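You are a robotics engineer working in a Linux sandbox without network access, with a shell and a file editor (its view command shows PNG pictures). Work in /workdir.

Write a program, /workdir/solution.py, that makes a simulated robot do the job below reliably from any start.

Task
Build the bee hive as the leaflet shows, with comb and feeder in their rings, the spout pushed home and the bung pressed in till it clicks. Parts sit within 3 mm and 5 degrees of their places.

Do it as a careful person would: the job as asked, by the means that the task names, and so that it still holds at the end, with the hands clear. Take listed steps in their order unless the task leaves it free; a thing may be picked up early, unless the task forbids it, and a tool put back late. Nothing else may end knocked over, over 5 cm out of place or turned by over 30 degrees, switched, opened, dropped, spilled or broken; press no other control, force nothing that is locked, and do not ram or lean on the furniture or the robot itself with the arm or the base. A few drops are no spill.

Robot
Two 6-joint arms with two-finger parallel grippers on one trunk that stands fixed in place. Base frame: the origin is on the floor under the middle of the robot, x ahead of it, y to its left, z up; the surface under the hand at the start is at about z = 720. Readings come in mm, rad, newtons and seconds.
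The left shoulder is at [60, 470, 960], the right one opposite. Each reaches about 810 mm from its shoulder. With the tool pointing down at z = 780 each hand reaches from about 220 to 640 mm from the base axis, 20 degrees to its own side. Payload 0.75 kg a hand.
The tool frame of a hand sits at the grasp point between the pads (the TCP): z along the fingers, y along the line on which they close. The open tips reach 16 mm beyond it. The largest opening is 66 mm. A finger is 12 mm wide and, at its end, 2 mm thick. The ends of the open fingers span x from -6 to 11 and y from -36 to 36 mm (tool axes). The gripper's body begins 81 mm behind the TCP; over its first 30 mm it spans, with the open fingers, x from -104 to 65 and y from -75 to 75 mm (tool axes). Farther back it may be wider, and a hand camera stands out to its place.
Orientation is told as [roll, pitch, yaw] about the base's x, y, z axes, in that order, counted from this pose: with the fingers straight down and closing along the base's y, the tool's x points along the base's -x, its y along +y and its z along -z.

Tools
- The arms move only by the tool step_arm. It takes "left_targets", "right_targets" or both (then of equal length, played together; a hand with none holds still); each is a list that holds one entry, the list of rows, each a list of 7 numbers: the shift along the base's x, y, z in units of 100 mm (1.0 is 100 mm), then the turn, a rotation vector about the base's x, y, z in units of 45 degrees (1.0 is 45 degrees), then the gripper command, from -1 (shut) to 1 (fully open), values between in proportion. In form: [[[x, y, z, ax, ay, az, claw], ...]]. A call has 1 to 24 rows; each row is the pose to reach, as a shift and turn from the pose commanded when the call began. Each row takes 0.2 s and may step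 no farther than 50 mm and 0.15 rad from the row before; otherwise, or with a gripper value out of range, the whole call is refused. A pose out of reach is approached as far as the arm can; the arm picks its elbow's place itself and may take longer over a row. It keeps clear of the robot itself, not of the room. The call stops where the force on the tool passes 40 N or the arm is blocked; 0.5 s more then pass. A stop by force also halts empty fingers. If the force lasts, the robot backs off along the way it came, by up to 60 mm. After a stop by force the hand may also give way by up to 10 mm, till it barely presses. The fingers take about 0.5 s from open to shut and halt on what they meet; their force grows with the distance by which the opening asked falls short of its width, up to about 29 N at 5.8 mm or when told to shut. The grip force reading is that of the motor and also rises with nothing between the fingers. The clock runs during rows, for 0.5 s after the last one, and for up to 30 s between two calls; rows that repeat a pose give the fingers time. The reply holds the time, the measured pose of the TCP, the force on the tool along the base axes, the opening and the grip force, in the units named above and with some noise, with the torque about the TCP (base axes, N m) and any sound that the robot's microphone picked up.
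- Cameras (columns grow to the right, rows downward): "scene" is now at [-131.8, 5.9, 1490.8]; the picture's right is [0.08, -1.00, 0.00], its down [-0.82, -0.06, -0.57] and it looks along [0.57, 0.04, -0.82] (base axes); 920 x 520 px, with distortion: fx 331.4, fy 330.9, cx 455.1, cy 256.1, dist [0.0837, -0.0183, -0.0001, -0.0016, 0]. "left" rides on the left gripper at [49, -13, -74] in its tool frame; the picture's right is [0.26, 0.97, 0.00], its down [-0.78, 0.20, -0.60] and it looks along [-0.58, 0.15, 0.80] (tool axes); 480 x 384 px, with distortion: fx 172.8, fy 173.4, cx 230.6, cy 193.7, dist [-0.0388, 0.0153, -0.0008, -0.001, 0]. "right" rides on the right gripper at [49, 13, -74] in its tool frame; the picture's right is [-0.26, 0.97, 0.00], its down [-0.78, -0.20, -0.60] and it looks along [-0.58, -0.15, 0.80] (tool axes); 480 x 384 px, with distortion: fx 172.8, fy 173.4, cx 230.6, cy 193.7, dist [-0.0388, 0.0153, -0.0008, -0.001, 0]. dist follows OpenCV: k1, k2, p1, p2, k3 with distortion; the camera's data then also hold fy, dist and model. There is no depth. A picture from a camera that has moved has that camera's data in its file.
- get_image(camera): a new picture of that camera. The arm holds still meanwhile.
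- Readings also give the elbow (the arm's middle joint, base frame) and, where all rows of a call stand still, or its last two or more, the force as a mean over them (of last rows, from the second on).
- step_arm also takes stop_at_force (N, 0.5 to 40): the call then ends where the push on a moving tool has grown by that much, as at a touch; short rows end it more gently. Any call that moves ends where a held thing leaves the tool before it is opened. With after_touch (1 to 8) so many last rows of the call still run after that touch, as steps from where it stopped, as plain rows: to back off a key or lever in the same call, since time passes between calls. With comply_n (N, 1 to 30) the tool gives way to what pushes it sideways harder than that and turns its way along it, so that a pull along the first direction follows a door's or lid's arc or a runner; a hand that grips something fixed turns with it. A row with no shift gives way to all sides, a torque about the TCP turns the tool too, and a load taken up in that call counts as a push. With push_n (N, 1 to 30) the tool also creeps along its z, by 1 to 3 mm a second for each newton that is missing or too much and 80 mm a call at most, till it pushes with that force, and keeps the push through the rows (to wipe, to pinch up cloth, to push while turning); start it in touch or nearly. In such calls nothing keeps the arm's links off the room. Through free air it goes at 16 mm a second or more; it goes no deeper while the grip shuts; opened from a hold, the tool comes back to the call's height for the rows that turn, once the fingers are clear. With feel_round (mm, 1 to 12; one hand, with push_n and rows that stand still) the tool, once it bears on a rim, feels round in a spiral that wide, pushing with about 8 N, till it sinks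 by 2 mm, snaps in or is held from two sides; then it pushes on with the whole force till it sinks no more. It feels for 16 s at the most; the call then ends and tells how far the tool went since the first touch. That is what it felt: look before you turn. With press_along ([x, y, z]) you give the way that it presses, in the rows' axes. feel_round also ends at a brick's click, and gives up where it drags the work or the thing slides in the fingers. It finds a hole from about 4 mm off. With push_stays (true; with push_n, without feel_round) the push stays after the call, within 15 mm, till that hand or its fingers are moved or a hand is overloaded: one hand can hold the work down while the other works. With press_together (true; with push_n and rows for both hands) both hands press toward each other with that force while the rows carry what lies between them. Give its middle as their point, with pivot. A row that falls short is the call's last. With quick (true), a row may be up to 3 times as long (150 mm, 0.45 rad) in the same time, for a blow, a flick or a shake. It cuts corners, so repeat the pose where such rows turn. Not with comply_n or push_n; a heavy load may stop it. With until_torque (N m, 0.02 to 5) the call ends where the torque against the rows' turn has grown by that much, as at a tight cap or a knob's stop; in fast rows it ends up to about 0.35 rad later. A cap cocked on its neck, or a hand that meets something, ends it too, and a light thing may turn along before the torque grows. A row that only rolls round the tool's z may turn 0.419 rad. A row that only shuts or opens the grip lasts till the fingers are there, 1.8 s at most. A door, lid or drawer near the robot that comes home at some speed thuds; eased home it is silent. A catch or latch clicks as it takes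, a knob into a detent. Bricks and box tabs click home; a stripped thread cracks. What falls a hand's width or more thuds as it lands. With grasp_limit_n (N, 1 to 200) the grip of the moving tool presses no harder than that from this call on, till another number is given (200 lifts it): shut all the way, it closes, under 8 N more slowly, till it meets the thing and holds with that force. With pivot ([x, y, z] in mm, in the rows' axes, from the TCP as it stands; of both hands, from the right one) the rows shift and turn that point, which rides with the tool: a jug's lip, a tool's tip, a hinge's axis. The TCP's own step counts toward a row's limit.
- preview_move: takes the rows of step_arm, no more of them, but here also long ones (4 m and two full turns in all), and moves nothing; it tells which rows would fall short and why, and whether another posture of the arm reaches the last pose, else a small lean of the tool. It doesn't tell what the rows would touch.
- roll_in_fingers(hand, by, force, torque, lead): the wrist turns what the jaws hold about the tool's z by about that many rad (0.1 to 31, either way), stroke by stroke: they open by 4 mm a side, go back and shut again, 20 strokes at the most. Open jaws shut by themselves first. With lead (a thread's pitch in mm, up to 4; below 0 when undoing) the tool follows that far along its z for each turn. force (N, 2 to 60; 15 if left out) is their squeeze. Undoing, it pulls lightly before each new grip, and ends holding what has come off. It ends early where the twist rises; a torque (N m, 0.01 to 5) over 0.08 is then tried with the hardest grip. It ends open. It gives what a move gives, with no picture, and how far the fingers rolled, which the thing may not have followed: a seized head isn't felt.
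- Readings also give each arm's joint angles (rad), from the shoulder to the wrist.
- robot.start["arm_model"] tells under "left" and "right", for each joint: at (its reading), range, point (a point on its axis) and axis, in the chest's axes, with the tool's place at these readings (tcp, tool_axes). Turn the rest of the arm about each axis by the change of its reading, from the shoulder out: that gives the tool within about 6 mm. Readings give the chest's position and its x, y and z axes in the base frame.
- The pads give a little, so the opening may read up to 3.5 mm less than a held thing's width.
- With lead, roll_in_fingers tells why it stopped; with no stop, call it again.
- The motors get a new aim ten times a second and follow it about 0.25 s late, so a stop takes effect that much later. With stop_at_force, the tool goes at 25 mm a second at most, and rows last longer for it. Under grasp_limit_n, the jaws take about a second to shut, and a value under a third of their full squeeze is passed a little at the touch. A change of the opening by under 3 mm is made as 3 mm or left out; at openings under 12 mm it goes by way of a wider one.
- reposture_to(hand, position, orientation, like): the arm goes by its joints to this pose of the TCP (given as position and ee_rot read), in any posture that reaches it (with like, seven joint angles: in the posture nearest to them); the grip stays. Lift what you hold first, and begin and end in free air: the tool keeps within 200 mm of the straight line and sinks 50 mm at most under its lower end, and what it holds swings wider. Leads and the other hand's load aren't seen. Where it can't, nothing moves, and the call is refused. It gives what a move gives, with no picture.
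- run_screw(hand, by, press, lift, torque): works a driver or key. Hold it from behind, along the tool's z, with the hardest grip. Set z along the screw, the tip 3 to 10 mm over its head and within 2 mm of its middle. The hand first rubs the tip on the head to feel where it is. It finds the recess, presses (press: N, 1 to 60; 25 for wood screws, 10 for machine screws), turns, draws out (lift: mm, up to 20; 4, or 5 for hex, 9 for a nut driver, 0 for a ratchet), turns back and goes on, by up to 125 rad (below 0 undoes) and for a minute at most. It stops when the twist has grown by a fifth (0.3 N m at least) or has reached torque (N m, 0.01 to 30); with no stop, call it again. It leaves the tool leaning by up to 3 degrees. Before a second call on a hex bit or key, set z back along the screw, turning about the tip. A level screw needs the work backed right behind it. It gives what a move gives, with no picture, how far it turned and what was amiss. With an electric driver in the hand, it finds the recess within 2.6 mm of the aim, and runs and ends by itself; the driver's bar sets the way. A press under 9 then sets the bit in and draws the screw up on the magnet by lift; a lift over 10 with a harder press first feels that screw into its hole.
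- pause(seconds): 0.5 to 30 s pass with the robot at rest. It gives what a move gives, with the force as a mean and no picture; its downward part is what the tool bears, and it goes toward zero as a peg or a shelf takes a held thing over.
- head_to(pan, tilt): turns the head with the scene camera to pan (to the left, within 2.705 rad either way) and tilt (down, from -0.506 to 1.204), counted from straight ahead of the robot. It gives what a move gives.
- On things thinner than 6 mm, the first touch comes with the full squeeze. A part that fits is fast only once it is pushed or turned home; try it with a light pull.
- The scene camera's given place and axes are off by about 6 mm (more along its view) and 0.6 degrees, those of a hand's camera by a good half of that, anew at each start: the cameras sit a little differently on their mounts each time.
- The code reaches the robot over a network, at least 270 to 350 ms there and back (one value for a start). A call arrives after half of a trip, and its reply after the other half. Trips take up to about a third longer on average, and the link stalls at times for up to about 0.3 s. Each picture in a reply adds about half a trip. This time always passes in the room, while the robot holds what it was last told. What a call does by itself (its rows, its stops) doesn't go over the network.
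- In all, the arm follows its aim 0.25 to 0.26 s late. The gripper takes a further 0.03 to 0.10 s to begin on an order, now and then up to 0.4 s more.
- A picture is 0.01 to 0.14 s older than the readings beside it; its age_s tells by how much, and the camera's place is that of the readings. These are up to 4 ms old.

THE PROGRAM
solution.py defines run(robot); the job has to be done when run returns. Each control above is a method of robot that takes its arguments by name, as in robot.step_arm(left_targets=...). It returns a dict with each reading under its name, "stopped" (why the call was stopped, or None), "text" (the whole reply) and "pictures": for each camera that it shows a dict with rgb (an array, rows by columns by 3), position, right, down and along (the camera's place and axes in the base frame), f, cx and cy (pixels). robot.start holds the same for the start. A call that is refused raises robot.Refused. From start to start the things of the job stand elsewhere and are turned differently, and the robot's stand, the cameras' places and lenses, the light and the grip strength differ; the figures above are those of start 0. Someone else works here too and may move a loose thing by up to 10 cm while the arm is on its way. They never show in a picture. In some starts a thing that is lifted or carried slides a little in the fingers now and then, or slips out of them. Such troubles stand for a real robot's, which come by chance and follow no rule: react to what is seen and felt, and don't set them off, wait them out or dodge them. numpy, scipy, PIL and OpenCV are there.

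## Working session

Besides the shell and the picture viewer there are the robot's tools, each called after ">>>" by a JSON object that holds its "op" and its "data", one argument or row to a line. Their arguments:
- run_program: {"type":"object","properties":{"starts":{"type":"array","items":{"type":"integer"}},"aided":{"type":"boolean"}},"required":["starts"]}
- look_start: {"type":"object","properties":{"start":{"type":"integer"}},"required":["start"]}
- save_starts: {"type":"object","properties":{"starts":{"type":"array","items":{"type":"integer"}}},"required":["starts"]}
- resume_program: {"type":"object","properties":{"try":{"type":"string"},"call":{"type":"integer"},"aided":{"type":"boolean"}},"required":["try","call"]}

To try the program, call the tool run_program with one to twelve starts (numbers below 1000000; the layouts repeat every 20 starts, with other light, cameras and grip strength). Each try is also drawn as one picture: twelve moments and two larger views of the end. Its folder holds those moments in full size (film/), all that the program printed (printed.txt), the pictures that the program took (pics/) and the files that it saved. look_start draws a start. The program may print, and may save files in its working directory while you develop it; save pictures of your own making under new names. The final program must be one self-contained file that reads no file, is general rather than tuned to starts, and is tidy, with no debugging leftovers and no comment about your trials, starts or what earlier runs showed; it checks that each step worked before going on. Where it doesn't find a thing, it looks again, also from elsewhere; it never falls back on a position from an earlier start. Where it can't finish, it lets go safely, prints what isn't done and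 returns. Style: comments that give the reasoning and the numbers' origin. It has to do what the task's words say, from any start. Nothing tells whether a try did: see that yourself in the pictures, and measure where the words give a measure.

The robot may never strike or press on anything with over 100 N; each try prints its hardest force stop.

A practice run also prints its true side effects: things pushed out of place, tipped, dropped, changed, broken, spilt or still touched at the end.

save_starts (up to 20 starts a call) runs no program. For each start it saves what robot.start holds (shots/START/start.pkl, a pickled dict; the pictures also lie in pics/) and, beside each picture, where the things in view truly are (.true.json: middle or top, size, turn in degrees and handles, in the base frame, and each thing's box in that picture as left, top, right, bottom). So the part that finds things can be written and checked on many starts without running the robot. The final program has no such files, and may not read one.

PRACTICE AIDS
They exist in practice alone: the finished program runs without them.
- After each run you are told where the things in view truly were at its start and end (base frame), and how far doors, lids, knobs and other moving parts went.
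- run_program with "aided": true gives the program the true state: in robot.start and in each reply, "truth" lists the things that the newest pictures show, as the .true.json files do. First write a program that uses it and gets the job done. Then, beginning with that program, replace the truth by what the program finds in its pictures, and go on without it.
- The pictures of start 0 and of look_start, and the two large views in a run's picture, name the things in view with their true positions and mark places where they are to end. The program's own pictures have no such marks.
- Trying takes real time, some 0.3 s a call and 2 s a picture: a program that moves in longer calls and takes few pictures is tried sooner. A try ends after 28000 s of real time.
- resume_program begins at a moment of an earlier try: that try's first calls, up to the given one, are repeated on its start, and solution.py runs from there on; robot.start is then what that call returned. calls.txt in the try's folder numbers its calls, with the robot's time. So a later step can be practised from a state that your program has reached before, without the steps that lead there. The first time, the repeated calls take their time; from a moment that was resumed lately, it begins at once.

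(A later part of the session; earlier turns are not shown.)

View /workdir/dev/v.png

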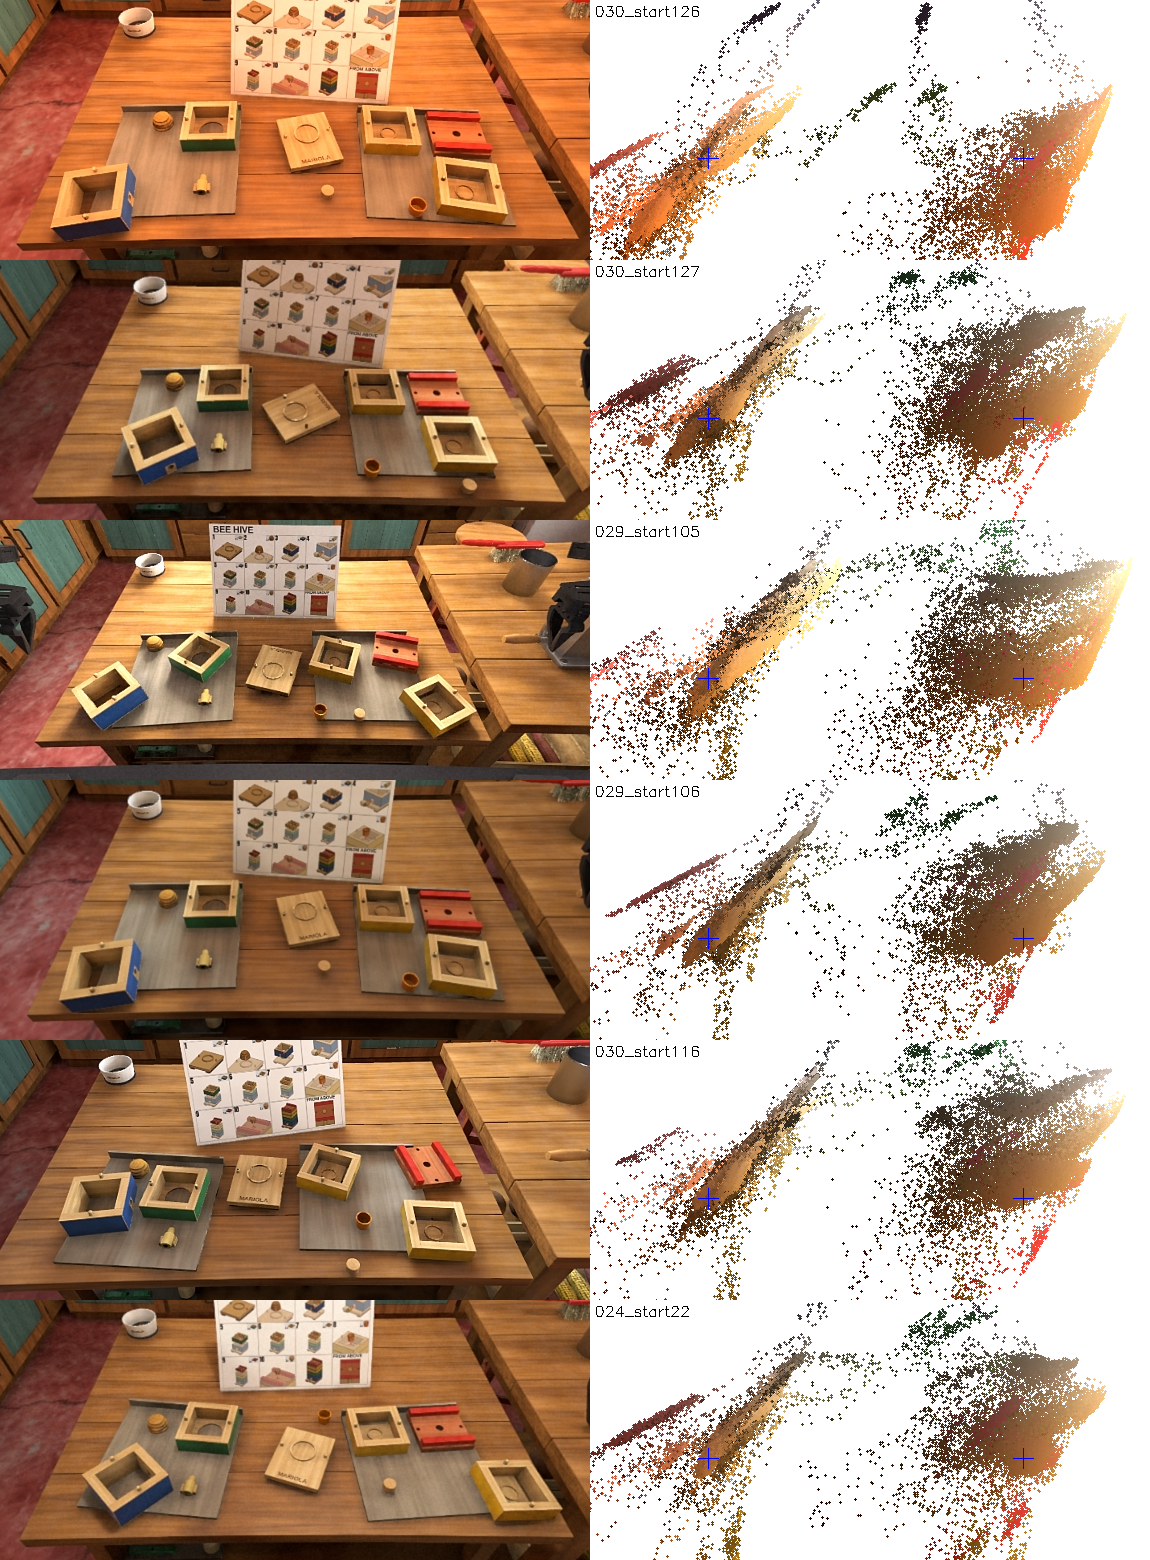

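>>> {"op": "save_starts", "data": {
  "starts": [200,201,202,203,204,205,206,207,208,209,210,211,212,213,214,215,216,217,218,219]
}}

```text
shots/200: start.pkl, pics/000_scene.true.json, pics/000_right.true.json, pics/000_left.true.json
shots/201: start.pkl, pics/000_scene.true.json, pics/000_right.true.json, pics/000_left.true.json
shots/202: start.pkl, pics/000_scene.true.json, pics/000_right.true.json, pics/000_left.true.json
shots/203: start.pkl, pics/000_scene.true.json, pics/000_right.true.json, pics/000_left.true.json
shots/204: start.pkl, pics/000_scene.true.json, pics/000_right.true.json, pics/000_left.true.json
shots/205: start.pkl, pics/000_scene.true.json, pics/000_right.true.json, pics/000_left.true.json
shots/206: start.pkl, pics/000_scene.true.json, pics/000_right.true.json, pics/000_left.true.json
shots/207: start.pkl, pics/000_scene.true.json, pics/000_right.true.json, pics/000_left.true.json
shots/208: start.pkl, pics/000_scene.true.json, pics/000_right.true.json, pics/000_left.true.json
shots/209: start.pkl, pics/000_scene.true.json, pics/000_right.true.json, pics/000_left.true.json
shots/210: start.pkl, pics/000_scene.true.json, pics/000_right.true.json, pics/000_left.true.json
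shots/211: start.pkl, pics/000_scene.true.json, pics/000_right.true.json, pics/000_left.true.json
shots/212: start.pkl, pics/000_scene.true.json, pics/000_right.true.json, pics/000_left.true.json
shots/213: start.pkl, pics/000_scene.true.json, pics/000_right.true.json, pics/000_left.true.json
shots/214: start.pkl, pics/000_scene.true.json, pics/000_right.true.json, pics/000_left.true.json
shots/215: start.pkl, pics/000_scene.true.json, pics/000_right.true.json, pics/000_left.true.json
shots/216: start.pkl, pics/000_scene.true.json, pics/000_right.true.json, pics/000_left.true.json
shots/217: start.pkl, pics/000_scene.true.json, pics/000_right.true.json, pics/000_left.true.json
shots/218: start.pkl, pics/000_scene.true.json, pics/000_right.true.json, pics/000_left.true.json
shots/219: start.pkl, pics/000_scene.true.json, pics/000_right.true.json, pics/000_left.true.json
```

```bash
cd /workdir; ls; ls dev; wc -l src/*.py; cat src/c_vision.py
```

```text
dev
pics
runs
shots
solution.py
src
src_022
src_024
src_025
src_026
src_027
src_028
src_029
src_030
start0
bot.py
built.py
c1.py
c2.py
c2.sh
cal007.pkl
comb.pkl
d1.py
d10.py
d2.py
d3.py
d4.py
d5.py
d6.py
d7.py
d8.py
d9.py
drops.py
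e1.py
e1_005_start3.pkl
e1_005_start7.pkl
e2.py
e3.py
ed.py
f1.py
f2.py
f3.py
f4.py
feat.pkl
fits_0.pkl
fits_1.pkl
fs.py
g1.pkl
g1.py
g2.pkl
g2.py
g3.py
g4.py
g5.py
g6.py
g7.py
h1.py
h2.py
h3.py
h4.py
i1
i2
k1.py
k10.py
k11.py
k12.py
k13.py
k14.py
k15.py
k16.py
k17.py
k18.py
k19.py
k2.py
k20.py
k21.py
k22.py
k22_0.txt
k23.py
k24.py
k25.py
k26.py
k27.py
k28.py
k29.py
k3.py
k30.py
k30.txt
k30b.txt
k31.py
k32.py
k33.py
k34.py
k35.py
k36.py
k37.py
k38.py
k4.py
k5.py
k6.py
k7.py
k8.py
k9.py
kin.py
lag.pkl
lib.py
m0.png
m1.py
m12.png
m16.png
m2.py
m3.py
m4.png
m4.py
m8.png
mk.py
mock.py
mock.sh
mont.py
n.sh
o1
o2
p2.py
p3.py
p4.py
p5.py
p6.py
plot.py
probe_lib.py
rp.py
rq.py
s1.py
s2.py
s3.py
sb.sh
show.py
t.py
t2.py
t3.py
v.png
v2.png
vis0.py
wrap.py
x1.py
x2.py
x3.py
   171 src/a_geom.py
   256 src/b_shapes.py
   196 src/c_vision.py
    91 src/d_arm.py
   371 src/e_world.py
   365 src/f_rig.py
  1003 src/g_job.py
  2453 total
# ---------------------------------------------------------------- pictures

DIRECTIONS = 12     # edge directions are told apart in steps of 15 degrees
HIDDEN = 0.15       # the evidence granted to an edge that is out of sight, about that of wood grain
BORDER = 60         # px of empty margin round the evidence maps


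def geometric_mean(maps, reach):
    return np.prod(maps, 0) ** (1 / len(maps)) if maps else np.zeros((2 * reach + 1,) * 2)


class Picture:
    """A camera's picture and the evidence of edges and colours in it."""

    def __init__(self, camera, data):
        self.camera = camera
        self.rgb = np.asarray(data['rgb'], np.float32)
        self.size = np.array(self.rgb.shape[1::-1])
        self.K = np.array([[data['f'], 0, data['cx']], [0, data['fy'], data['cy']], [0, 0, 1]])
        self.dist = np.array(data['dist'], float)
        u, _, v = np.linalg.svd(np.array([data['right'], data['down'], data['along']]).T)
        self.told = pose(u @ v, data['position'])
        self.maps = None

    def pixels(self, points):
        """Projects points of the camera's frame; those behind it land far outside."""
        xy = points[..., :2] / np.maximum(points[..., 2:], 1e-3)
        x, y = xy[..., 0], xy[..., 1]
        r2 = np.minimum(x * x + y * y, 3)
        k1, k2, p1, p2 = self.dist[:4]
        gain = 1 + k1 * r2 + k2 * r2 * r2
        bent = np.stack([x * gain + 2 * p1 * x * y + p2 * (r2 + 2 * x * x),
                         y * gain + 2 * p2 * x * y + p1 * (r2 + 2 * y * y)], -1)
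        return bent * self.K.diagonal()[:2] + self.K[:2, 2]

    def ray(self, uv):
        xy = cv2.undistortPoints(np.reshape(uv, (1, 1, 2)).astype(float), self.K, self.dist)
        return unit(np.r_[xy.ravel(), 1])

    def within(self, uv):
        return ((uv > 3) & (uv < self.size - 4)).all(-1)

    def sample(self, uv):
        uv = uv.astype(np.float32)
        return cv2.remap(self.rgb, uv[..., 0], uv[..., 1], cv2.INTER_CUBIC,
                         borderMode=cv2.BORDER_REPLICATE)

    def shades(self):
        """Hue, saturation and brightness of each pixel, balanced on the table."""
        log = np.log(cv2.GaussianBlur(self.rgb, (0, 0), 0.6) + 10)
        tints = np.dstack([log[..., 1] - log[..., 0], log[..., 2] - log[..., 0], log.mean(2)])
        table = grid(range(300, 720, 10), range(-600, 600, 10), [TABLE_Z])
        uv = self.pixels(apply(inv(self.told), table))
        u, v = uv[self.within(uv)].astype(int).T
        offsets, cast = tints[v, u] - TABLE_TINT, np.zeros(3)
        for _ in range(8):      # mean shift to the commonest tint near the table's
            weight = np.exp(-0.5 * (((offsets - cast) / (0.07, 0.15, 0.3)) ** 2).sum(1))
            cast = weight @ offsets / (weight.sum() + 5)
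        a, b, brightness = np.moveaxis(tints - np.float32(cast), 2, 0)
        return np.degrees(np.arctan2(b, a)), np.hypot(a, b), brightness

    def prepare(self):
        """One map of 0 to 1 for each edge direction, then one for each colour."""
        log = cv2.GaussianBlur(np.log(self.rgb + 12), (0, 0), 0.9)
        gx, gy = cv2.Sobel(log, -1, 1, 0) / 8, cv2.Sobel(log, -1, 0, 1) / 8
        xx, xy, yy = (gx * gx).sum(2), (gx * gy).sum(2), (gy * gy).sum(2)
        maps = []
        for a in np.arange(DIRECTIONS) * np.pi / DIRECTIONS:
            c, s = float(np.cos(a)), float(np.sin(a))
            across = np.maximum(xx * c * c + 2 * xy * c * s + yy * s * s, 0)
            edge = np.maximum(np.sqrt(across) - 1.5 * np.sqrt(np.abs(xx + yy - across)), 0)
            maps.append(cv2.GaussianBlur(edge / (edge + 0.05), (0, 0), 0.9))
        shades = self.shades()
        for mean, scatter in COLOURS.values():
            off = sum(((shade - m) / s) ** 2 for shade, m, s in zip(shades, mean, scatter))
            maps.append(1 / (1 + (off / 6) ** 2))
        self.maps = np.pad(np.array(maps), ((0, 0), (BORDER, BORDER), (BORDER, BORDER)))

    def edge_offsets(self, uv, normal, reach):
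        """How far along each normal the likeliest edge lies, and its weight."""
        steps = np.arange(-reach - 1, reach + 1.01, 0.5)
        across = uv[:, None] + steps[:, None] * normal[:, None]
        along = (normal[:, ::-1] * (1, -1))[:, None]
        profile = sum(self.sample(across + k * along) for k in (-1, 0, 1)) / 3
        slope, steps = norm(profile[:, 2:] - profile[:, :-2]), steps[2:-2]
        before, middle, after = slope[:, :-2], slope[:, 1:-1], slope[:, 2:]
        peaks = (middle >= before) & (middle > after) & (middle > 3)    # 3: the grain
        merit = peaks * np.sqrt(middle) * np.exp(-(steps / reach) ** 2)
        best = np.arange(len(uv)), merit.argmax(1)
        a, b, c = before[best], middle[best], after[best]
        offset = steps[best[1]] + 0.25 * (a - c) / np.minimum(a - 2 * b + c, -1e-6)
        return np.where(peaks[best], offset, 0), peaks[best] * b / (b + 8)


class Sight:
    """One shape in one picture. Poses are the part's, in the camera's frame."""

    def __init__(self, picture, shape, blockers):
        self.picture, self.shape, self.blockers = picture, shape, blockers

    def shows(self, T, points):
        seen = apply(T, points)
        return self.picture.within(self.picture.pixels(seen)) & ~self.blockers.hide(seen, 0 * Z)

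    def edges(self, T):
        """The edges in view, and their share of those that the part turns to us."""
        rows = self.shape.outline(inv(T)[:3, 3])
        shown = self.shows(T, rows[:, :3])
        return rows[shown], shown.mean() if len(rows) else 0

    def project(self, T, rows):
        uv = self.picture.pixels(apply(T, rows[:, :3]))
        along = unit(self.picture.pixels(apply(T, rows[:, :3] + 0.2 * rows[:, 3:])) - uv)
        return uv, along[:, ::-1] * (-1, 1)

    def evidence(self, T, reach):
        """Mean edge and colour evidence for all shifts of up to reach px."""
        shape, picture = self.shape, self.picture
        windows = sliding_window_view(picture.maps, (2 * reach + 1,) * 2, (1, 2))

        def mean(channel, uv, weight):
            u, v = (np.round(uv).astype(int) + BORDER - reach).T
            return np.tensordot(np.float32(weight / weight.sum()), windows[channel, v, u], 1)

        rows, share = self.edges(T)
        uv, normal = self.project(T, rows)
        direction = np.round(np.arctan2(normal[:, 1], normal[:, 0]) / np.pi * DIRECTIONS)
        direction = direction.astype(int) % DIRECTIONS
        # A round part's outline has to be there all round, or any corner would pass for it.
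        u, v = (uv - picture.pixels(apply(T, shape.centre))).T
        sectors = [np.arctan2(v, u) // (np.pi / 4) == k for k in range(-4, 4)] if shape.round else [direction >= 0]
        edge = geometric_mean([mean(direction[these], uv[these], np.ones(these.sum())) if these.sum() > 1
                               else np.full(windows.shape[-2:], HIDDEN) for these in sectors], reach)
        # A few edges would match anything, so over half hidden counts against a pose.
        edge *= min(1, 2 * share)
        eye, points = inv(T)[:3, 3], shape.spots[:, :3]
        facing = (unit(eye - points) * shape.spots[:, 3:]).sum(1) - 0.15
        shown = (facing > 0) & self.shows(T, points) & ~shape.body.hide(points, eye)
        # Likewise each colour that should show has to be there.
        groups = [(index, shown & (shape.spot_colours == index)) for index in np.unique(shape.spot_colours)]
        return edge, geometric_mean([mean(DIRECTIONS + index, picture.pixels(apply(T, points[these])), facing[these])
                                     for index, these in groups if facing[these].sum() > 1], reach)

    def match(self, T, reach):
        """The best shift of the pose across the picture, as (score, pose)."""
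        edge, colour = self.evidence(T, reach)
        score = edge * (0.1 + colour)
        v, u = np.unravel_index(score.argmax(), score.shape)
        centre = apply(T, self.shape.centre)
        there = self.picture.ray(self.picture.pixels(centre) + (u - reach, v - reach))
        return score[v, u], pose(aligning(centre, there)) @ T

    def support(self, T):
        """Edges that are found speak for a pose, edges that are missing against it."""
        return (self.evidence(T, 1)[0].max() - 0.25) * len(self.edges(T)[0])

    def hunt(self, T, doubt, reach):
        """The likeliest few poses within the doubt: random tries, ever closer round the best."""
        root, rng = np.linalg.cholesky(doubt), np.random.default_rng(0)
        centre, best = self.shape.centre, [T]
        for scale, reach in ((1, reach), (0.8, min(reach, 10)), (0.5, 5), (0.3, 3))[:2 + 2 * (reach > 8)]:
            tries = list(best)
            for seed in itertools.islice(itertools.cycle(best), 28):
                U = seed @ nudge(scale * root @ rng.standard_normal(6))
                tries.append(pose(aligning(apply(U, centre), apply(seed, centre))) @ U)
            best = [U for _, U in sorted((self.match(U, reach) for U in tries), key=first)[-4:]]
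        return best

    def fit(self, T, doubt, reaches=(4, 3, 2, 1.5, 1.5)):
        """Fits the edges, starting at T; doubt is the covariance that ties the fit to T.

        Gives the pose, the information that the edges alone hold about a twist
        of it (matrix and vector), and the share of the edges that were met.
        """
        start, tie = T, np.linalg.inv(doubt)
        for reach in reaches:
            rows, _ = self.edges(T)
            if len(rows) < 12:
                return T, np.zeros((6, 6)), np.zeros(6), 0
            points = rows[:, :3]
            uv, normal = self.project(T, rows)
            offset, strength = self.picture.edge_offsets(uv, normal, reach)
            slope = np.stack([((self.picture.pixels(apply(T, points + 0.1 * e)) - uv) * normal).sum(1)
                              for e in np.eye(3)], 1) / 0.1
            J = np.c_[slope, np.cross(points, slope)]
            J[:, 5] *= not self.shape.round
            back, x = twist(inv(T) @ start), np.zeros(6)
            for _ in range(4):
                # Neighbouring points err alike: all count as 30 points of 0.3 px.
                met = strength / (1 + ((offset - J @ x) / (0.35 * reach)) ** 2) ** 2
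                weighted = J.T * met * min(1, 30 / len(rows)) / 0.3 ** 2
                x = np.linalg.solve(weighted @ J + tie, weighted @ offset + tie @ back)
            T = T @ nudge(x)
        return T, weighted @ J, weighted @ (offset - J @ x), met.mean()
```

```bash
cd /workdir; cat src/a_geom.py src/b_shapes.py; cat dev/lib.py; cat dev/k38.py
```

```text
"""Builds the bee hive of the leaflet with two soft arms and three cameras.

The arms' readings are off by millimetres and degrees, while the pegs and holes
leave about a millimetre. So the program keeps one running estimate (a Kalman
filter) of the arms' errors, the cameras' mounts and every part's pose, and
feeds it by fitting the parts' known edges to the pictures. One hand carries a
part while the other hand's camera watches the joint from the side.

Lengths are in mm. A pose is a 4 x 4 matrix, a twist is (shift, rotation vector).
"""
import collections
import contextlib
import copy
import functools
import itertools

import cv2
import numpy as np
from numpy.lib.stride_tricks import sliding_window_view

DEG = np.pi / 180
X, Y, Z = np.eye(3)
TABLE_Z = 720.0
SIDES = ('left', 'right')


class Setback(Exception):
    """A step went wrong in a way that another attempt may mend."""


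class NoWay(Setback):
    """An arm has no clear way. It has not moved."""


# ---------------------------------------------------------------- geometry

def first(items):
    return items[0]


def norm(v):
    return np.sqrt(np.einsum('...i,...i', v, v, dtype=float))


def unit(v):
    return v / (norm(v)[..., None] + 1e-12)


def rot(vector):
    return cv2.Rodrigues(np.asarray(vector, float))[0]


def rotvec(R):
    return cv2.Rodrigues(np.ascontiguousarray(R))[0].ravel()


def pose(R=np.eye(3), p=0):
    T = np.eye(4)
    T[:3, :3], T[:3, 3] = R, p
    return T


def shift(x, y, z):
    return pose(p=(x, y, z))


def turn(axis, degrees):
    return pose(rot(axis * degrees * DEG))


def inv(T):
    return pose(T[:3, :3].T, -T[:3, :3].T @ T[:3, 3])


def apply(T, points):
    return points @ T[:3, :3].T + T[:3, 3]


def nudge(x):
    return pose(rot(x[3:]), x[:3])


def twist(T):
    return np.r_[T[:3, 3], rotvec(T[:3, :3])]


def adjoint(T):
    """Carries a twist from the frame T into the frame that T is given in."""
    A = np.zeros((6, 6))
    A[:3, :3] = A[3:, 3:] = T[:3, :3]
    A[:3, 3:] = np.cross(T[:3, 3], T[:3, :3].T).T
    return A


def between(A, B, share):
    return A @ nudge(twist(inv(A) @ B) * share)


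def aligning(a, b):
    """The least rotation that turns the direction a into b."""
    axis = np.cross(a, b)
    return rot(unit(axis) * np.arctan2(norm(axis), a @ b))


def heading(v):
    return np.arctan2(v[1], v[0]) / DEG


def wrap(degrees):
    return (degrees + 180) % 360 - 180


def lying(T):
    return abs(T[2, 2]) < 0.7


def spread(mm, degrees, frame=np.eye(4)):
    """Covariance of a twist from its standard deviations along and about a frame's axes."""
    root = adjoint(frame) * np.r_[np.ones(3) * mm, np.ones(3) * degrees * DEG]
    return root @ root.T


def box(x0, x1, y0, y1, z0, z1):
    return [(x0 + x1) / 2, (y0 + y1) / 2, (z0 + z1) / 2,
            abs(x1 - x0) / 2, abs(y1 - y0) / 2, abs(z1 - z0) / 2, 0]


def post(x, y, r, z0, z1):
    return [x, y, (z0 + z1) / 2, r, r, (z1 - z0) / 2, 1]


class Solids:
    """Boxes and cylinders, given as pairs of a pose and a list of box() or post()."""

    def __init__(self, groups):
        rows = np.array([row for _, group in groups for row in group], float)
        poses = np.array([T for T, group in groups for _ in group])
        self.axes, self.half, self.round = poses[:, :3, :3], rows[:, 3:6], rows[:, 6:] > 0
        self.centre = poses[:, :3, 3] + np.einsum('mij,mj->mi', self.axes, rows[:, :3])
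        self.size = norm(self.half)

    def distance(self, points, far=70.0):
        """Distance of each point from the nearest solid, below 0 inside, far at most."""
        middle = points.mean(0)
        near = norm(self.centre - middle) < self.size + norm(points - middle).max() + far
        local = np.abs((points - self.centre[near, None]) @ self.axes[near])
        radial = np.hypot(local[..., 0], local[..., 1])
        local[..., 0] = np.where(self.round[near], radial, local[..., 0])
        local[..., 1] *= ~self.round[near]
        out = local - self.half[near, None]
        return (norm(np.maximum(out, 0)) + np.minimum(out.max(2), 0)).min(0, initial=far)

    def hide(self, points, eye):
        """Which of the points are hidden from the eye."""
        middle = points.sum(0) / max(len(points), 1)
        way = eye - middle
        foot = middle + np.clip((self.centre - middle) @ way / (way @ way), 0, 1)[:, None] * way
        near = norm(self.centre - foot) < self.size + norm(points - middle).max(initial=0)
        start = (points - self.centre[near, None]) @ self.axes[near]
        ray = (eye - points) @ self.axes[near] + 1e-9
        half = self.half[near, None] - 0.4      # so that a solid doesn't hide its own edges
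        t1, t2 = (-half - start) / ray, (half - start) / ray
        (x, y, _), (u, v, _) = start.T, ray.T
        a, b = u * u + v * v, x * u + y * v
        root = np.sqrt(np.maximum(b * b - a * (x * x + y * y - half.T[0] ** 2), 0))
        root[:, ~self.round[near, 0]] = np.inf
        enter = functools.reduce(np.maximum, np.minimum(t1, t2).T, (-b - root) / a)
        leave = functools.reduce(np.minimum, np.maximum(t1, t2).T, (-b + root) / a)
        return ((leave > enter) & (leave > 0) & (leave < 1)).any(1)


# ---------------------------------------------------------------- the kit
# Sizes are those of the kit, measured from close-up pictures. A part's origin
# is the middle of its underside; x runs from peg to peg and -y is the front.

HALF, INNER = 62.5, 44.5            # a frame's outer and inner half width
PEG_X, PEG_R, PEG_H = 53.5, 4.0, 11.0
FLOOR_H, LID_H, BOARD_H = 26.0, 16.0, 8.0
HOLE_Z = 22.4                       # the entrance, over the blue frame's underside
SPOUT_SHANK, SPOUT_LENGTH = 16.0, 44.0
BUNG_SHANK, BUNG_H = 12.0, 28.0


def line(a, b, facing=(0, 0, 0), step=5.0):
    """Rows of (point, tangent, the side from which alone the edge shows)."""
    a, b = np.array(a, float), np.array(b, float)
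    n = max(2, round(norm(b - a) / step))
    share = np.linspace(0, 1, n + 2)[1:-1, None]
    return np.c_[a + share * (b - a), np.tile(np.r_[unit(b - a), facing], (n, 1))]


def circle(x, y, z, r, facing=(0, 0, 0)):
    a = np.linspace(0, 2 * np.pi, int(np.clip(3 * r, 10, 30)), endpoint=False)
    return np.c_[x + r * np.cos(a), y + r * np.sin(a), z + 0 * a,
                 -np.sin(a), np.cos(a), 0 * a, np.tile(facing, (len(a), 1))]


def ring_edges(inner, outer, z0, z1):
    """A low ring: its foot shows outside on the near side, inside on the far side."""
    rows = [circle(0, 0, z1, inner), circle(0, 0, z1, outer)]
    for r, sign in ((inner, -1), (outer, 1)):
        rows.append(circle(0, 0, z0, r))
        rows[-1][:, 6:] = sign * unit(rows[-1][:, :3] * (1, 1, 0)) - 0.3 * Z
    return rows


def moved(T, rows):
    """Moves rows of a point followed by directions."""
    turned = rows[:, 3:].reshape(len(rows), -1, 3) @ T[:3, :3].T
    return np.c_[apply(T, rows[:, :3]), turned.reshape(len(rows), -1)]


def box_edges(solid, step=7.0):
    centre, half = np.array(solid[:3]), np.array(solid[3:6])
    corners = [np.array(c) for c in itertools.product((-1, 1), repeat=3)]
    return np.vstack([line(centre + a * half, centre + b * half, step=step)
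                      for a, b in itertools.combinations(corners, 2) if (a != b).sum() == 1])


def grid(xs, ys, zs):
    return np.array(list(itertools.product(xs, ys, zs)), float)


def spots(points, facing):
    """Rows of (point, normal) at which a surface's colour is looked up."""
    return np.c_[points, np.broadcast_to(facing, points.shape)]


def ring_spots(r, z, facing=None):
    a = np.arange(12) * np.pi / 6
    out = np.c_[np.cos(a), np.sin(a), 0 * a]
    return spots(r * out + z * Z, out if facing is None else facing)


class Shape:
    """What a part fills and what it looks like.

    cones are (x, y, r0, z0, r1, z1): their outlines depend on the viewpoint.
    colours are pairs of a colour's name and spots() of that colour.
    yaws are the turns that a search has to try, twins the further turns after
    which the part looks nearly the same, rests its poses over its footprint (the
    usual one first), levels the heights at which other parts can lie on it, and
    blur the mm by which its edges may differ from these.
    """

    def __init__(self, solids, edges, colours, cones=(), yaws=(0,), twins=(),
                 rests=(np.eye(4),), levels=(), blur=0.25):
        self.solids, self.edges, self.cones = solids, np.vstack(edges), cones
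        self.yaws, self.twins, self.rests, self.levels, self.blur = yaws, twins, rests, levels, blur
        self.spots = np.vstack([points for _, points in colours])
        self.spot_colours = np.concatenate(
            [[list(COLOURS).index(name)] * len(points) for name, points in colours])
        self.body = Solids([(np.eye(4), solids)])
        self.skin = np.vstack([self.edges[::2, :3], self.spots[:, :3]])
        low, high = self.edges[:, :3].min(0), self.edges[:, :3].max(0)
        self.centre, self.half = (low + high) / 2, (high - low) / 2
        self.radius = self.half.max()
        self.round = all(solid[6] for solid in solids)

    def outline(self, eye):
        """Rows of (point, tangent) of the edges that show from the eye."""
        edges = self.edges
        rows = [edges[((eye - edges[:, :3]) * edges[:, 6:]).sum(1) >= 0, :6]]
        for x, y, r0, z0, r1, z1 in self.cones:
            slope = (r1 - r0) / (z1 - z0)
            cos = (r0 + slope * (eye[2] - z0)) / (np.hypot(eye[0] - x, eye[1] - y) + 1e-9)
            if abs(cos) < 1:
                rise = np.linspace(0, z1 - z0, round((z1 - z0) / 3) + 2)[1:-1, None]
                for a in np.arctan2(eye[1] - y, eye[0] - x) + np.arccos(cos) * np.array([-1, 1]):
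                    out = np.array([np.cos(a), np.sin(a), 0])
                    along = Z + slope * out
                    rows.append(np.c_[(x, y, z0) + r0 * out + rise * along,
                                      np.tile(unit(along), (len(rise), 1))])
        rows = np.vstack(rows)
        return rows[~self.body.hide(rows[:, :3], eye)]


def pegs(z):
    """Solids, edges and cones of the two pegs, whose tops are chamfered."""
    xs, neck = (-PEG_X, PEG_X), z + PEG_H - 1.4
    return ([post(x, 0, PEG_R, z, neck) for x in xs] + [post(x, 0, 2.6, neck, z + PEG_H) for x in xs],
            [circle(x, 0, height, PEG_R) for x in xs for height in (z, neck)],
            [(x, 0, PEG_R, z, PEG_R, neck) for x in xs])


def frame_shape(paint, h, inside=()):
    solids, edges, cones = pegs(h)
    solids += [box(s * INNER, s * HALF, -HALF, HALF, 0, h) for s in (-1, 1)]
    solids += [box(-HALF, HALF, s * INNER, s * HALF, 0, h) for s in (-1, 1)]
    edges += list(inside)
    colours = []
    # The paint stops 1.5 mm short of the wood's edges and stands 0.3 mm proud.
    # Where a painted face shows, the paint's rim is the clearer edge, except at
    # a corner that stands against the background.
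    x, y, z0, z1 = HALF - 1.2, -HALF - 0.3, 1.4, h - 1.7
    for angle in (0, 90, 180, 270):
        side = [line((-x, y, z1), (x, y, z1), -Y),
                line((-HALF, -HALF, h), (HALF, -HALF, h), Y),
                line((-INNER, -INNER, h), (INNER, -INNER, h))]
        for s in (-1, 1):
            side += [line((s * x, y, z0), (s * x, y, z1), s * X),
                     line((s * HALF, -HALF, 0), (s * HALF, -HALF, h), -s * X),
                     line((s * 9, y, z0), (s * x, y, z0), -Y)]
        if paint == 'blue' and angle == 0:
            # The entrance lies in a bare patch, 21 wide and 32.4 high.
            side += [line((s * 10.6, y, z0), (s * 10.6, y, 32.4), -Y, 4) for s in (-1, 1)]
            side += [line((-10.6, y, 32.4), (10.6, y, 32.4), -Y, 4),
                     moved(shift(0, -HALF, HOLE_Z) @ turn(X, 90), circle(0, 0, 0, 7.4, Z))]
        T = turn(Z, angle)
        edges.append(moved(T, np.vstack(side)))
        face = grid((-50, -35, -20, 20, 35, 50), [y], (0.3 * h, 0.7 * h))
        colours += [(paint, moved(T, spots(face, -Y))),
                    ('wood', moved(T, spots(grid((-30, 30), [-PEG_X], [h]), Z)))]
    if paint == 'blue':
        return Shape(solids, edges, colours, cones, range(0, 90, 9), (90, 180, 270), levels=[h + 5])
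    solids.append(box(-INNER, INNER, -INNER, INNER, 0, 5))
    return Shape(solids, edges, colours, cones, range(0, 90, 9), (90,), levels=[5, h + 5])


def floor_shape():
    """The origin is under the ring; the landing board adds 30 mm in front."""
    solids, edges, cones = pegs(FLOOR_H)
    plate = box(-HALF, HALF, -HALF - 30, HALF, 14, FLOOR_H)
    solids += [plate, box(-HALF + 6, HALF - 6, -HALF - 25, HALF - 5, 0, 14)]
    edges += [box_edges(plate, 5)] + ring_edges(27, 31, FLOOR_H, FLOOR_H + 5)
    top = grid((-52, -38, 38, 52), (-65, -40, -15, 20, 50), [FLOOR_H])
    return Shape(solids, edges, [('wood', spots(top, Z))], cones, range(0, 180, 9), (180,),
                 levels=[FLOOR_H + 2])


def lid_shape():
    solids = [box(-HALF, HALF, -HALF, HALF, 0, LID_H)]
    solids += [box(-HALF, HALF, s * 41, s * 57.5, LID_H, 31.5) for s in (-1, 1)]
    edges = [box_edges(solid) for solid in solids]
    edges += [circle(0, 0, LID_H, 9.45)] + [circle(x, 0, LID_H, 4.5) for x in (-PEG_X, PEG_X)]
    xs = (-50, -30, 30, 50)
    colours = [('red', spots(grid(xs + (-10, 10), (-49, 49), [31.5]), Z)),
               ('pink', spots(grid(xs, (-18, 18), [LID_H]), Z))]
    return Shape(solids, edges, colours, yaws=range(0, 180, 9), levels=[LID_H])


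def round_shape(colour, tiers, extra=(), slants=(0,), usually_lies=False, **more):
    """A turned part from its tiers (r0, z0, r1, z1).

    It may stand, be upturned, or lie with its x up and its axis dipping by one of the slants.
    """
    edges = [circle(0, 0, z, r) for r, z in np.unique(np.reshape(tiers, (-1, 2)), axis=0)]
    faces = [ring_spots(max(r0, r1), z0 + (z1 - z0) * s)
             for r0, z0, r1, z1 in tiers for s in (0.3, 0.7)]
    (foot_r, foot, _, _), (_, _, top_r, top) = tiers[0], tiers[-1]
    faces += [ring_spots(0.6 * top_r, top, Z), ring_spots(0.6 * foot_r, foot, -Z)]
    tipped = [turn(Y, -90 - slant) @ shift(0, 0, -(foot + top) / 2) for slant in slants]
    rests = [np.eye(4), *(shift(0, 0, -apply(T, np.vstack(edges)[:, :3])[:, 2].min()) @ T for T in tipped),
             shift(0, 0, foot + top) @ turn(Y, 180)]
    solids = [post(0, 0, (r0 + r1) / 2, z0, z1) for r0, z0, r1, z1 in tiers]
    solids += [post(0, 0, above[0] - 1, below[3] - 1, above[1] + 1) for below, above in zip(tiers, tiers[1:])
               if above[1] > below[3]]
    return Shape(solids, edges + list(extra), [(colour, np.vstack(faces))],
                 [(0, 0, *tier) for tier in tiers], rests=rests[usually_lies:], **more)


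def board_shape():
    """A parts board. Its rim, along +y, is on the far side from the robot."""
    solids = [box(-150, 150, -155, 155, 0, BOARD_H), box(-150, 150, 147, 155, 0, 30)]
    top = grid((-138, -70, 0, 70, 138), (-143, -70, 0, 60, 115), [BOARD_H])
    return Shape(solids, [box_edges(solid, 16) for solid in solids],
                 [('grey', spots(top, Z))], yaws=range(-105, -74, 5))


def fingertips_shape():
    """The open fingers' outlines in the tool's frame, as the hands' cameras see them."""
    edges, dark = [], []
    for s in (-1, 1):
        a, b = np.array([8.65, s * 33.1, 16.05]), np.array([-1.5, s * 32.9, 15.7])
        edges += [line(a, b, step=1.3), line(a, a + (7.65, s * 14.45, -36), step=3),
                  line(b, b + (-6.25, s * 1.5, -20), step=2.5)]
        dark += [(3.5 + x * (3 + 0.2 * k), s * 33, 14 - k) for x in (-1, 1) for k in (0, 6, 12)]
    return Shape([box(0, 1, 0, 1, -200, -199)], edges, [('black', spots(np.array(dark), -Z))])


# A tint is (log green/red, log blue/red, log brightness). Each picture is shifted
# till the table has this one, which takes out the light and the camera's cast.
TABLE_TINT = np.array([-0.44, -0.99, 4.61])
# Mean and scatter of each material's hue (degrees), saturation and brightness.
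COLOURS = {
    'grey': ((-114.5, 0.5, 4.75), (5, 0.1, 0.35)),
    'wood': ((-111, 0.78, 5.1), (2.5, 0.1, 0.2)),
    'blue': ((68, 0.7, 4.05), (14, 0.25, 0.4)),
    'green': ((-28, 0.43, 3.8), (24, 0.13, 0.35)),
    'yellow': ((-103.8, 1.77, 4.1), (2, 0.25, 0.3)),
    'red': ((-128.8, 1.87, 4.53), (2.5, 0.3, 0.3)),
    'pink': ((-119.3, 1.21, 4.78), (1.5, 0.13, 0.2)),
    'wax': ((-109.7, 1.18, 4.5), (1.5, 0.2, 0.4)),
    'orange': ((-111, 2.1, 3.9), (2.5, 0.35, 0.4)),
    'cork': ((-113.2, 0.92, 4.65), (1.8, 0.14, 0.45)),
    'straw': ((-106.7, 0.85, 4.7), (1.8, 0.14, 0.45)),
    'black': ((0, 0.2, 3.3), (1000, 0.25, 0.6)),
}

HONEY_FRAME = frame_shape('yellow', 40, ring_edges(16.5, 20, 5, 9) + [
    line((-INNER, y, 5), (INNER, y, 5)) for y in (-34.5, 34.5)])
SHAPES = {
    'lid': lid_shape(),
    'blue frame': frame_shape('blue', 60),
    'green frame': frame_shape('green', 45, [circle(0, 0, 5, 30)]),
    'first yellow frame': HONEY_FRAME,
    'second yellow frame': HONEY_FRAME,
    'floor': floor_shape(),
    'first board': board_shape(),
    'second board': board_shape(),
    # The comb is four rounded discs, each 8 high.
    'comb': round_shape('wax', [(r, z + 2, r, z + 6) for r, z in ((25, 0), (24, 8), (22, 16), (18, 24))],
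                        slants=[18], blur=0.7),
    'feeder': round_shape('orange', [(15, 0, 17, 27.7)], [circle(0, 0, 27.7, 14.9)], slants=[-4]),
    # The spout's z runs from its nose to its mouth, and it rests on its side.
    'spout': round_shape('straw', [(6.85, 0, 6.85, SPOUT_SHANK),
                                   (11, SPOUT_SHANK, 11, SPOUT_LENGTH)],
                         [circle(0, 0, SPOUT_LENGTH, 5.7)], usually_lies=True),
    # The bung lies on its head's side, or on its head's rim and its shank's tip.
    'bung': round_shape('cork', [(7.6, 0, 9, 1.2), (9, 1.2, 9, BUNG_SHANK), (13.9, BUNG_SHANK, 13.9, BUNG_H - 0.5)],
                        slants=[0, -26]),
}
IN_CHOCKS = SHAPES['spout'].rests[0]
FINGERTIPS = fingertips_shape()
BOARDS = ('first board', 'second board')


import glob,pickle,json,os,sys,time
src=''.join(open(f).read() for f in sorted(glob.glob('/workdir/src/[a-z]_*.py')))
open('/workdir/dev/built.py','w').write(src)
from built import *
from show import grid as montage
np.set_printoptions(precision=2,suppress=True,linewidth=170)
NAMES={'hive lid':'lid','blue brood frame':'blue frame','green riser frame':'green frame','yellow honey frame':'first yellow frame','hive floor':'floor','brood board':'first board','honey board':'second board','wax comb':'comb','orange feeder':'feeder','entrance spout':'spout','cork bung':'bung'}
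def true_poses(things):
    out={}
    for t in things:
        n=NAMES.get(t['name'])
        if n is None: continue
        if n in out: n='second yellow frame'
        T=pose(p=t['centre'])@turn(Z,t['yaw'])
        if n=='spout': T=T@turn(X,90)@turn(Z,90)@shift(0,0,-22)
        else: T=T@shift(0,15 if n=='floor' else 0,-t['size'][2]/2)
        out[n]=T
    return out
def shot(s):
    st=pickle.load(open(f'/workdir/shots/{s}/start.pkl','rb'))
    return st,true_poses(json.load(open(f'/workdir/shots/{s}/pics/000_scene.true.json'))['things'])
def overlay(pic,items,s=2,im=None):
    im=cv2.resize(pic.rgb[:,:,::-1].astype(np.uint8),None,fx=s,fy=s,interpolation=cv2.INTER_CUBIC) if im is None else im
    for sight,T in items:
        for u in pic.pixels(apply(T,sight.edges(T)[0][:,:3])): cv2.circle(im,tuple(int(round(a*8)) for a in (u+.5)*s-.5),6,(0,255,0),-1,cv2.LINE_AA,3)
    return im
def read_pose(rep,side):
    r,p,y=rep[side+'_ee_rot']; return pose(rot(Z*y)@rot(Y*p)@rot(X*r),rep[side+'_position'])@DOWN
def world_of(st):
    w=World()
    for side in SIDES:
        T=read_pose(st,side); w.read(side,inverse(side,T)); w.opening[side]=st[side+'_opening']
        w.put(side+' camera',side,inv(T)@Picture(side,st['pictures'][side]).told,spread(3,.35))
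    return w
class Run:
    def __init__(s,run):
        s.dir=sorted(glob.glob(f'/workdir/runs/{run}*'))[0]; s.log=pickle.load(open(s.dir+'/log.pkl','rb'))
        calls=[e for e in s.log if e['kind']=='call' and 'pic' in e]
        files=[f for f in sorted(glob.glob(s.dir+'/pics/*.png'),key=lambda f:int(os.path.basename(f).split('_')[0])) if not os.path.basename(f).startswith('000_')]
        files=files[len(files)-len(calls):]
        s.pics={e['n']:(e,f) for e,f in zip(calls,files)}
        s.tracks=[e for e in s.log if e['kind']=='track']
    def pic(s,n):
        e,f=s.pics[n]; p=Picture(e['kw']['camera'],dict(e['pic'],rgb=cv2.imread(f)[:,:,::-1])); p.prepare(); return p
    def world(s,e):
        w=World(); w.__dict__=pickle.loads(e['world']); return w
def crop(im,uv,s,size=400):
    c=(uv.min(0)+uv.max(0))/2*s; h=max((uv.max(0)-uv.min(0)).max()*s*.6,70)
    M=np.array([[size/2/h,0,size/2-c[0]*size/2/h],[0,size/2/h,size/2-c[1]*size/2/h]])
    return cv2.warpAffine(im,M,(size,size),flags=cv2.INTER_AREA)
def job_at(run,step,k=0):
    R=Run(run); e=[e for e in R.log if e['kind']=='state' and e['step']==step][k]
    d=pickle.loads(e['state']); j=Job.__new__(Job); w=World(); w.__dict__=d.pop('world'); j.__dict__.update(d); j.world=w; j.shunned=[]; return j
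"""colour balance of the first scene picture of each run"""
from lib import *
def info(p):
    log=np.log(cv2.GaussianBlur(p.rgb,(0,0),0.6)+10); tints=np.dstack([log[...,1]-log[...,0],log[...,2]-log[...,0],log.mean(2)])
    h,s,b=p.shades(); cast=tints[0,0]-np.array([s[0,0]*np.cos(h[0,0]*DEG),s[0,0]*np.sin(h[0,0]*DEG),b[0,0]])
    return tints,(h,s,b),cast
seen=set()
for d in sorted(glob.glob('/workdir/runs/0[23]*/log.pkl'),reverse=True):
    run=d.split('/')[3]; st=run.split('start')[1]
    if st in seen or run<'024': continue
    seen.add(st); R=Run(run); n=min(n for n,(e,f) in R.pics.items() if e['kw']['camera']=='scene'); e=R.pics[n][0]
    if not e['rep'].get('truth') or n>20: continue
    p=R.pic(n); tints,sh,cast=info(p); tp=true_poses(e['rep']['truth']); out=[]
    for b in BOARDS:
        if b in tp:
            uv=p.pixels(apply(inv(p.told)@tp[b],grid(range(-140,141,14),range(-140,141,14),[8]))); u,v=uv[p.within(uv)].astype(int).T
            m=p.maps[DIRECTIONS+0,v+BORDER,u+BORDER]; k=sh[1][v,u]<np.percentile(sh[1][v,u],40)
            out.append([np.median(x[v,u][k]).round(2) for x in sh]+[np.median(m[k]).round(2)])
    print(run,cast,np.array(out).ravel())
```

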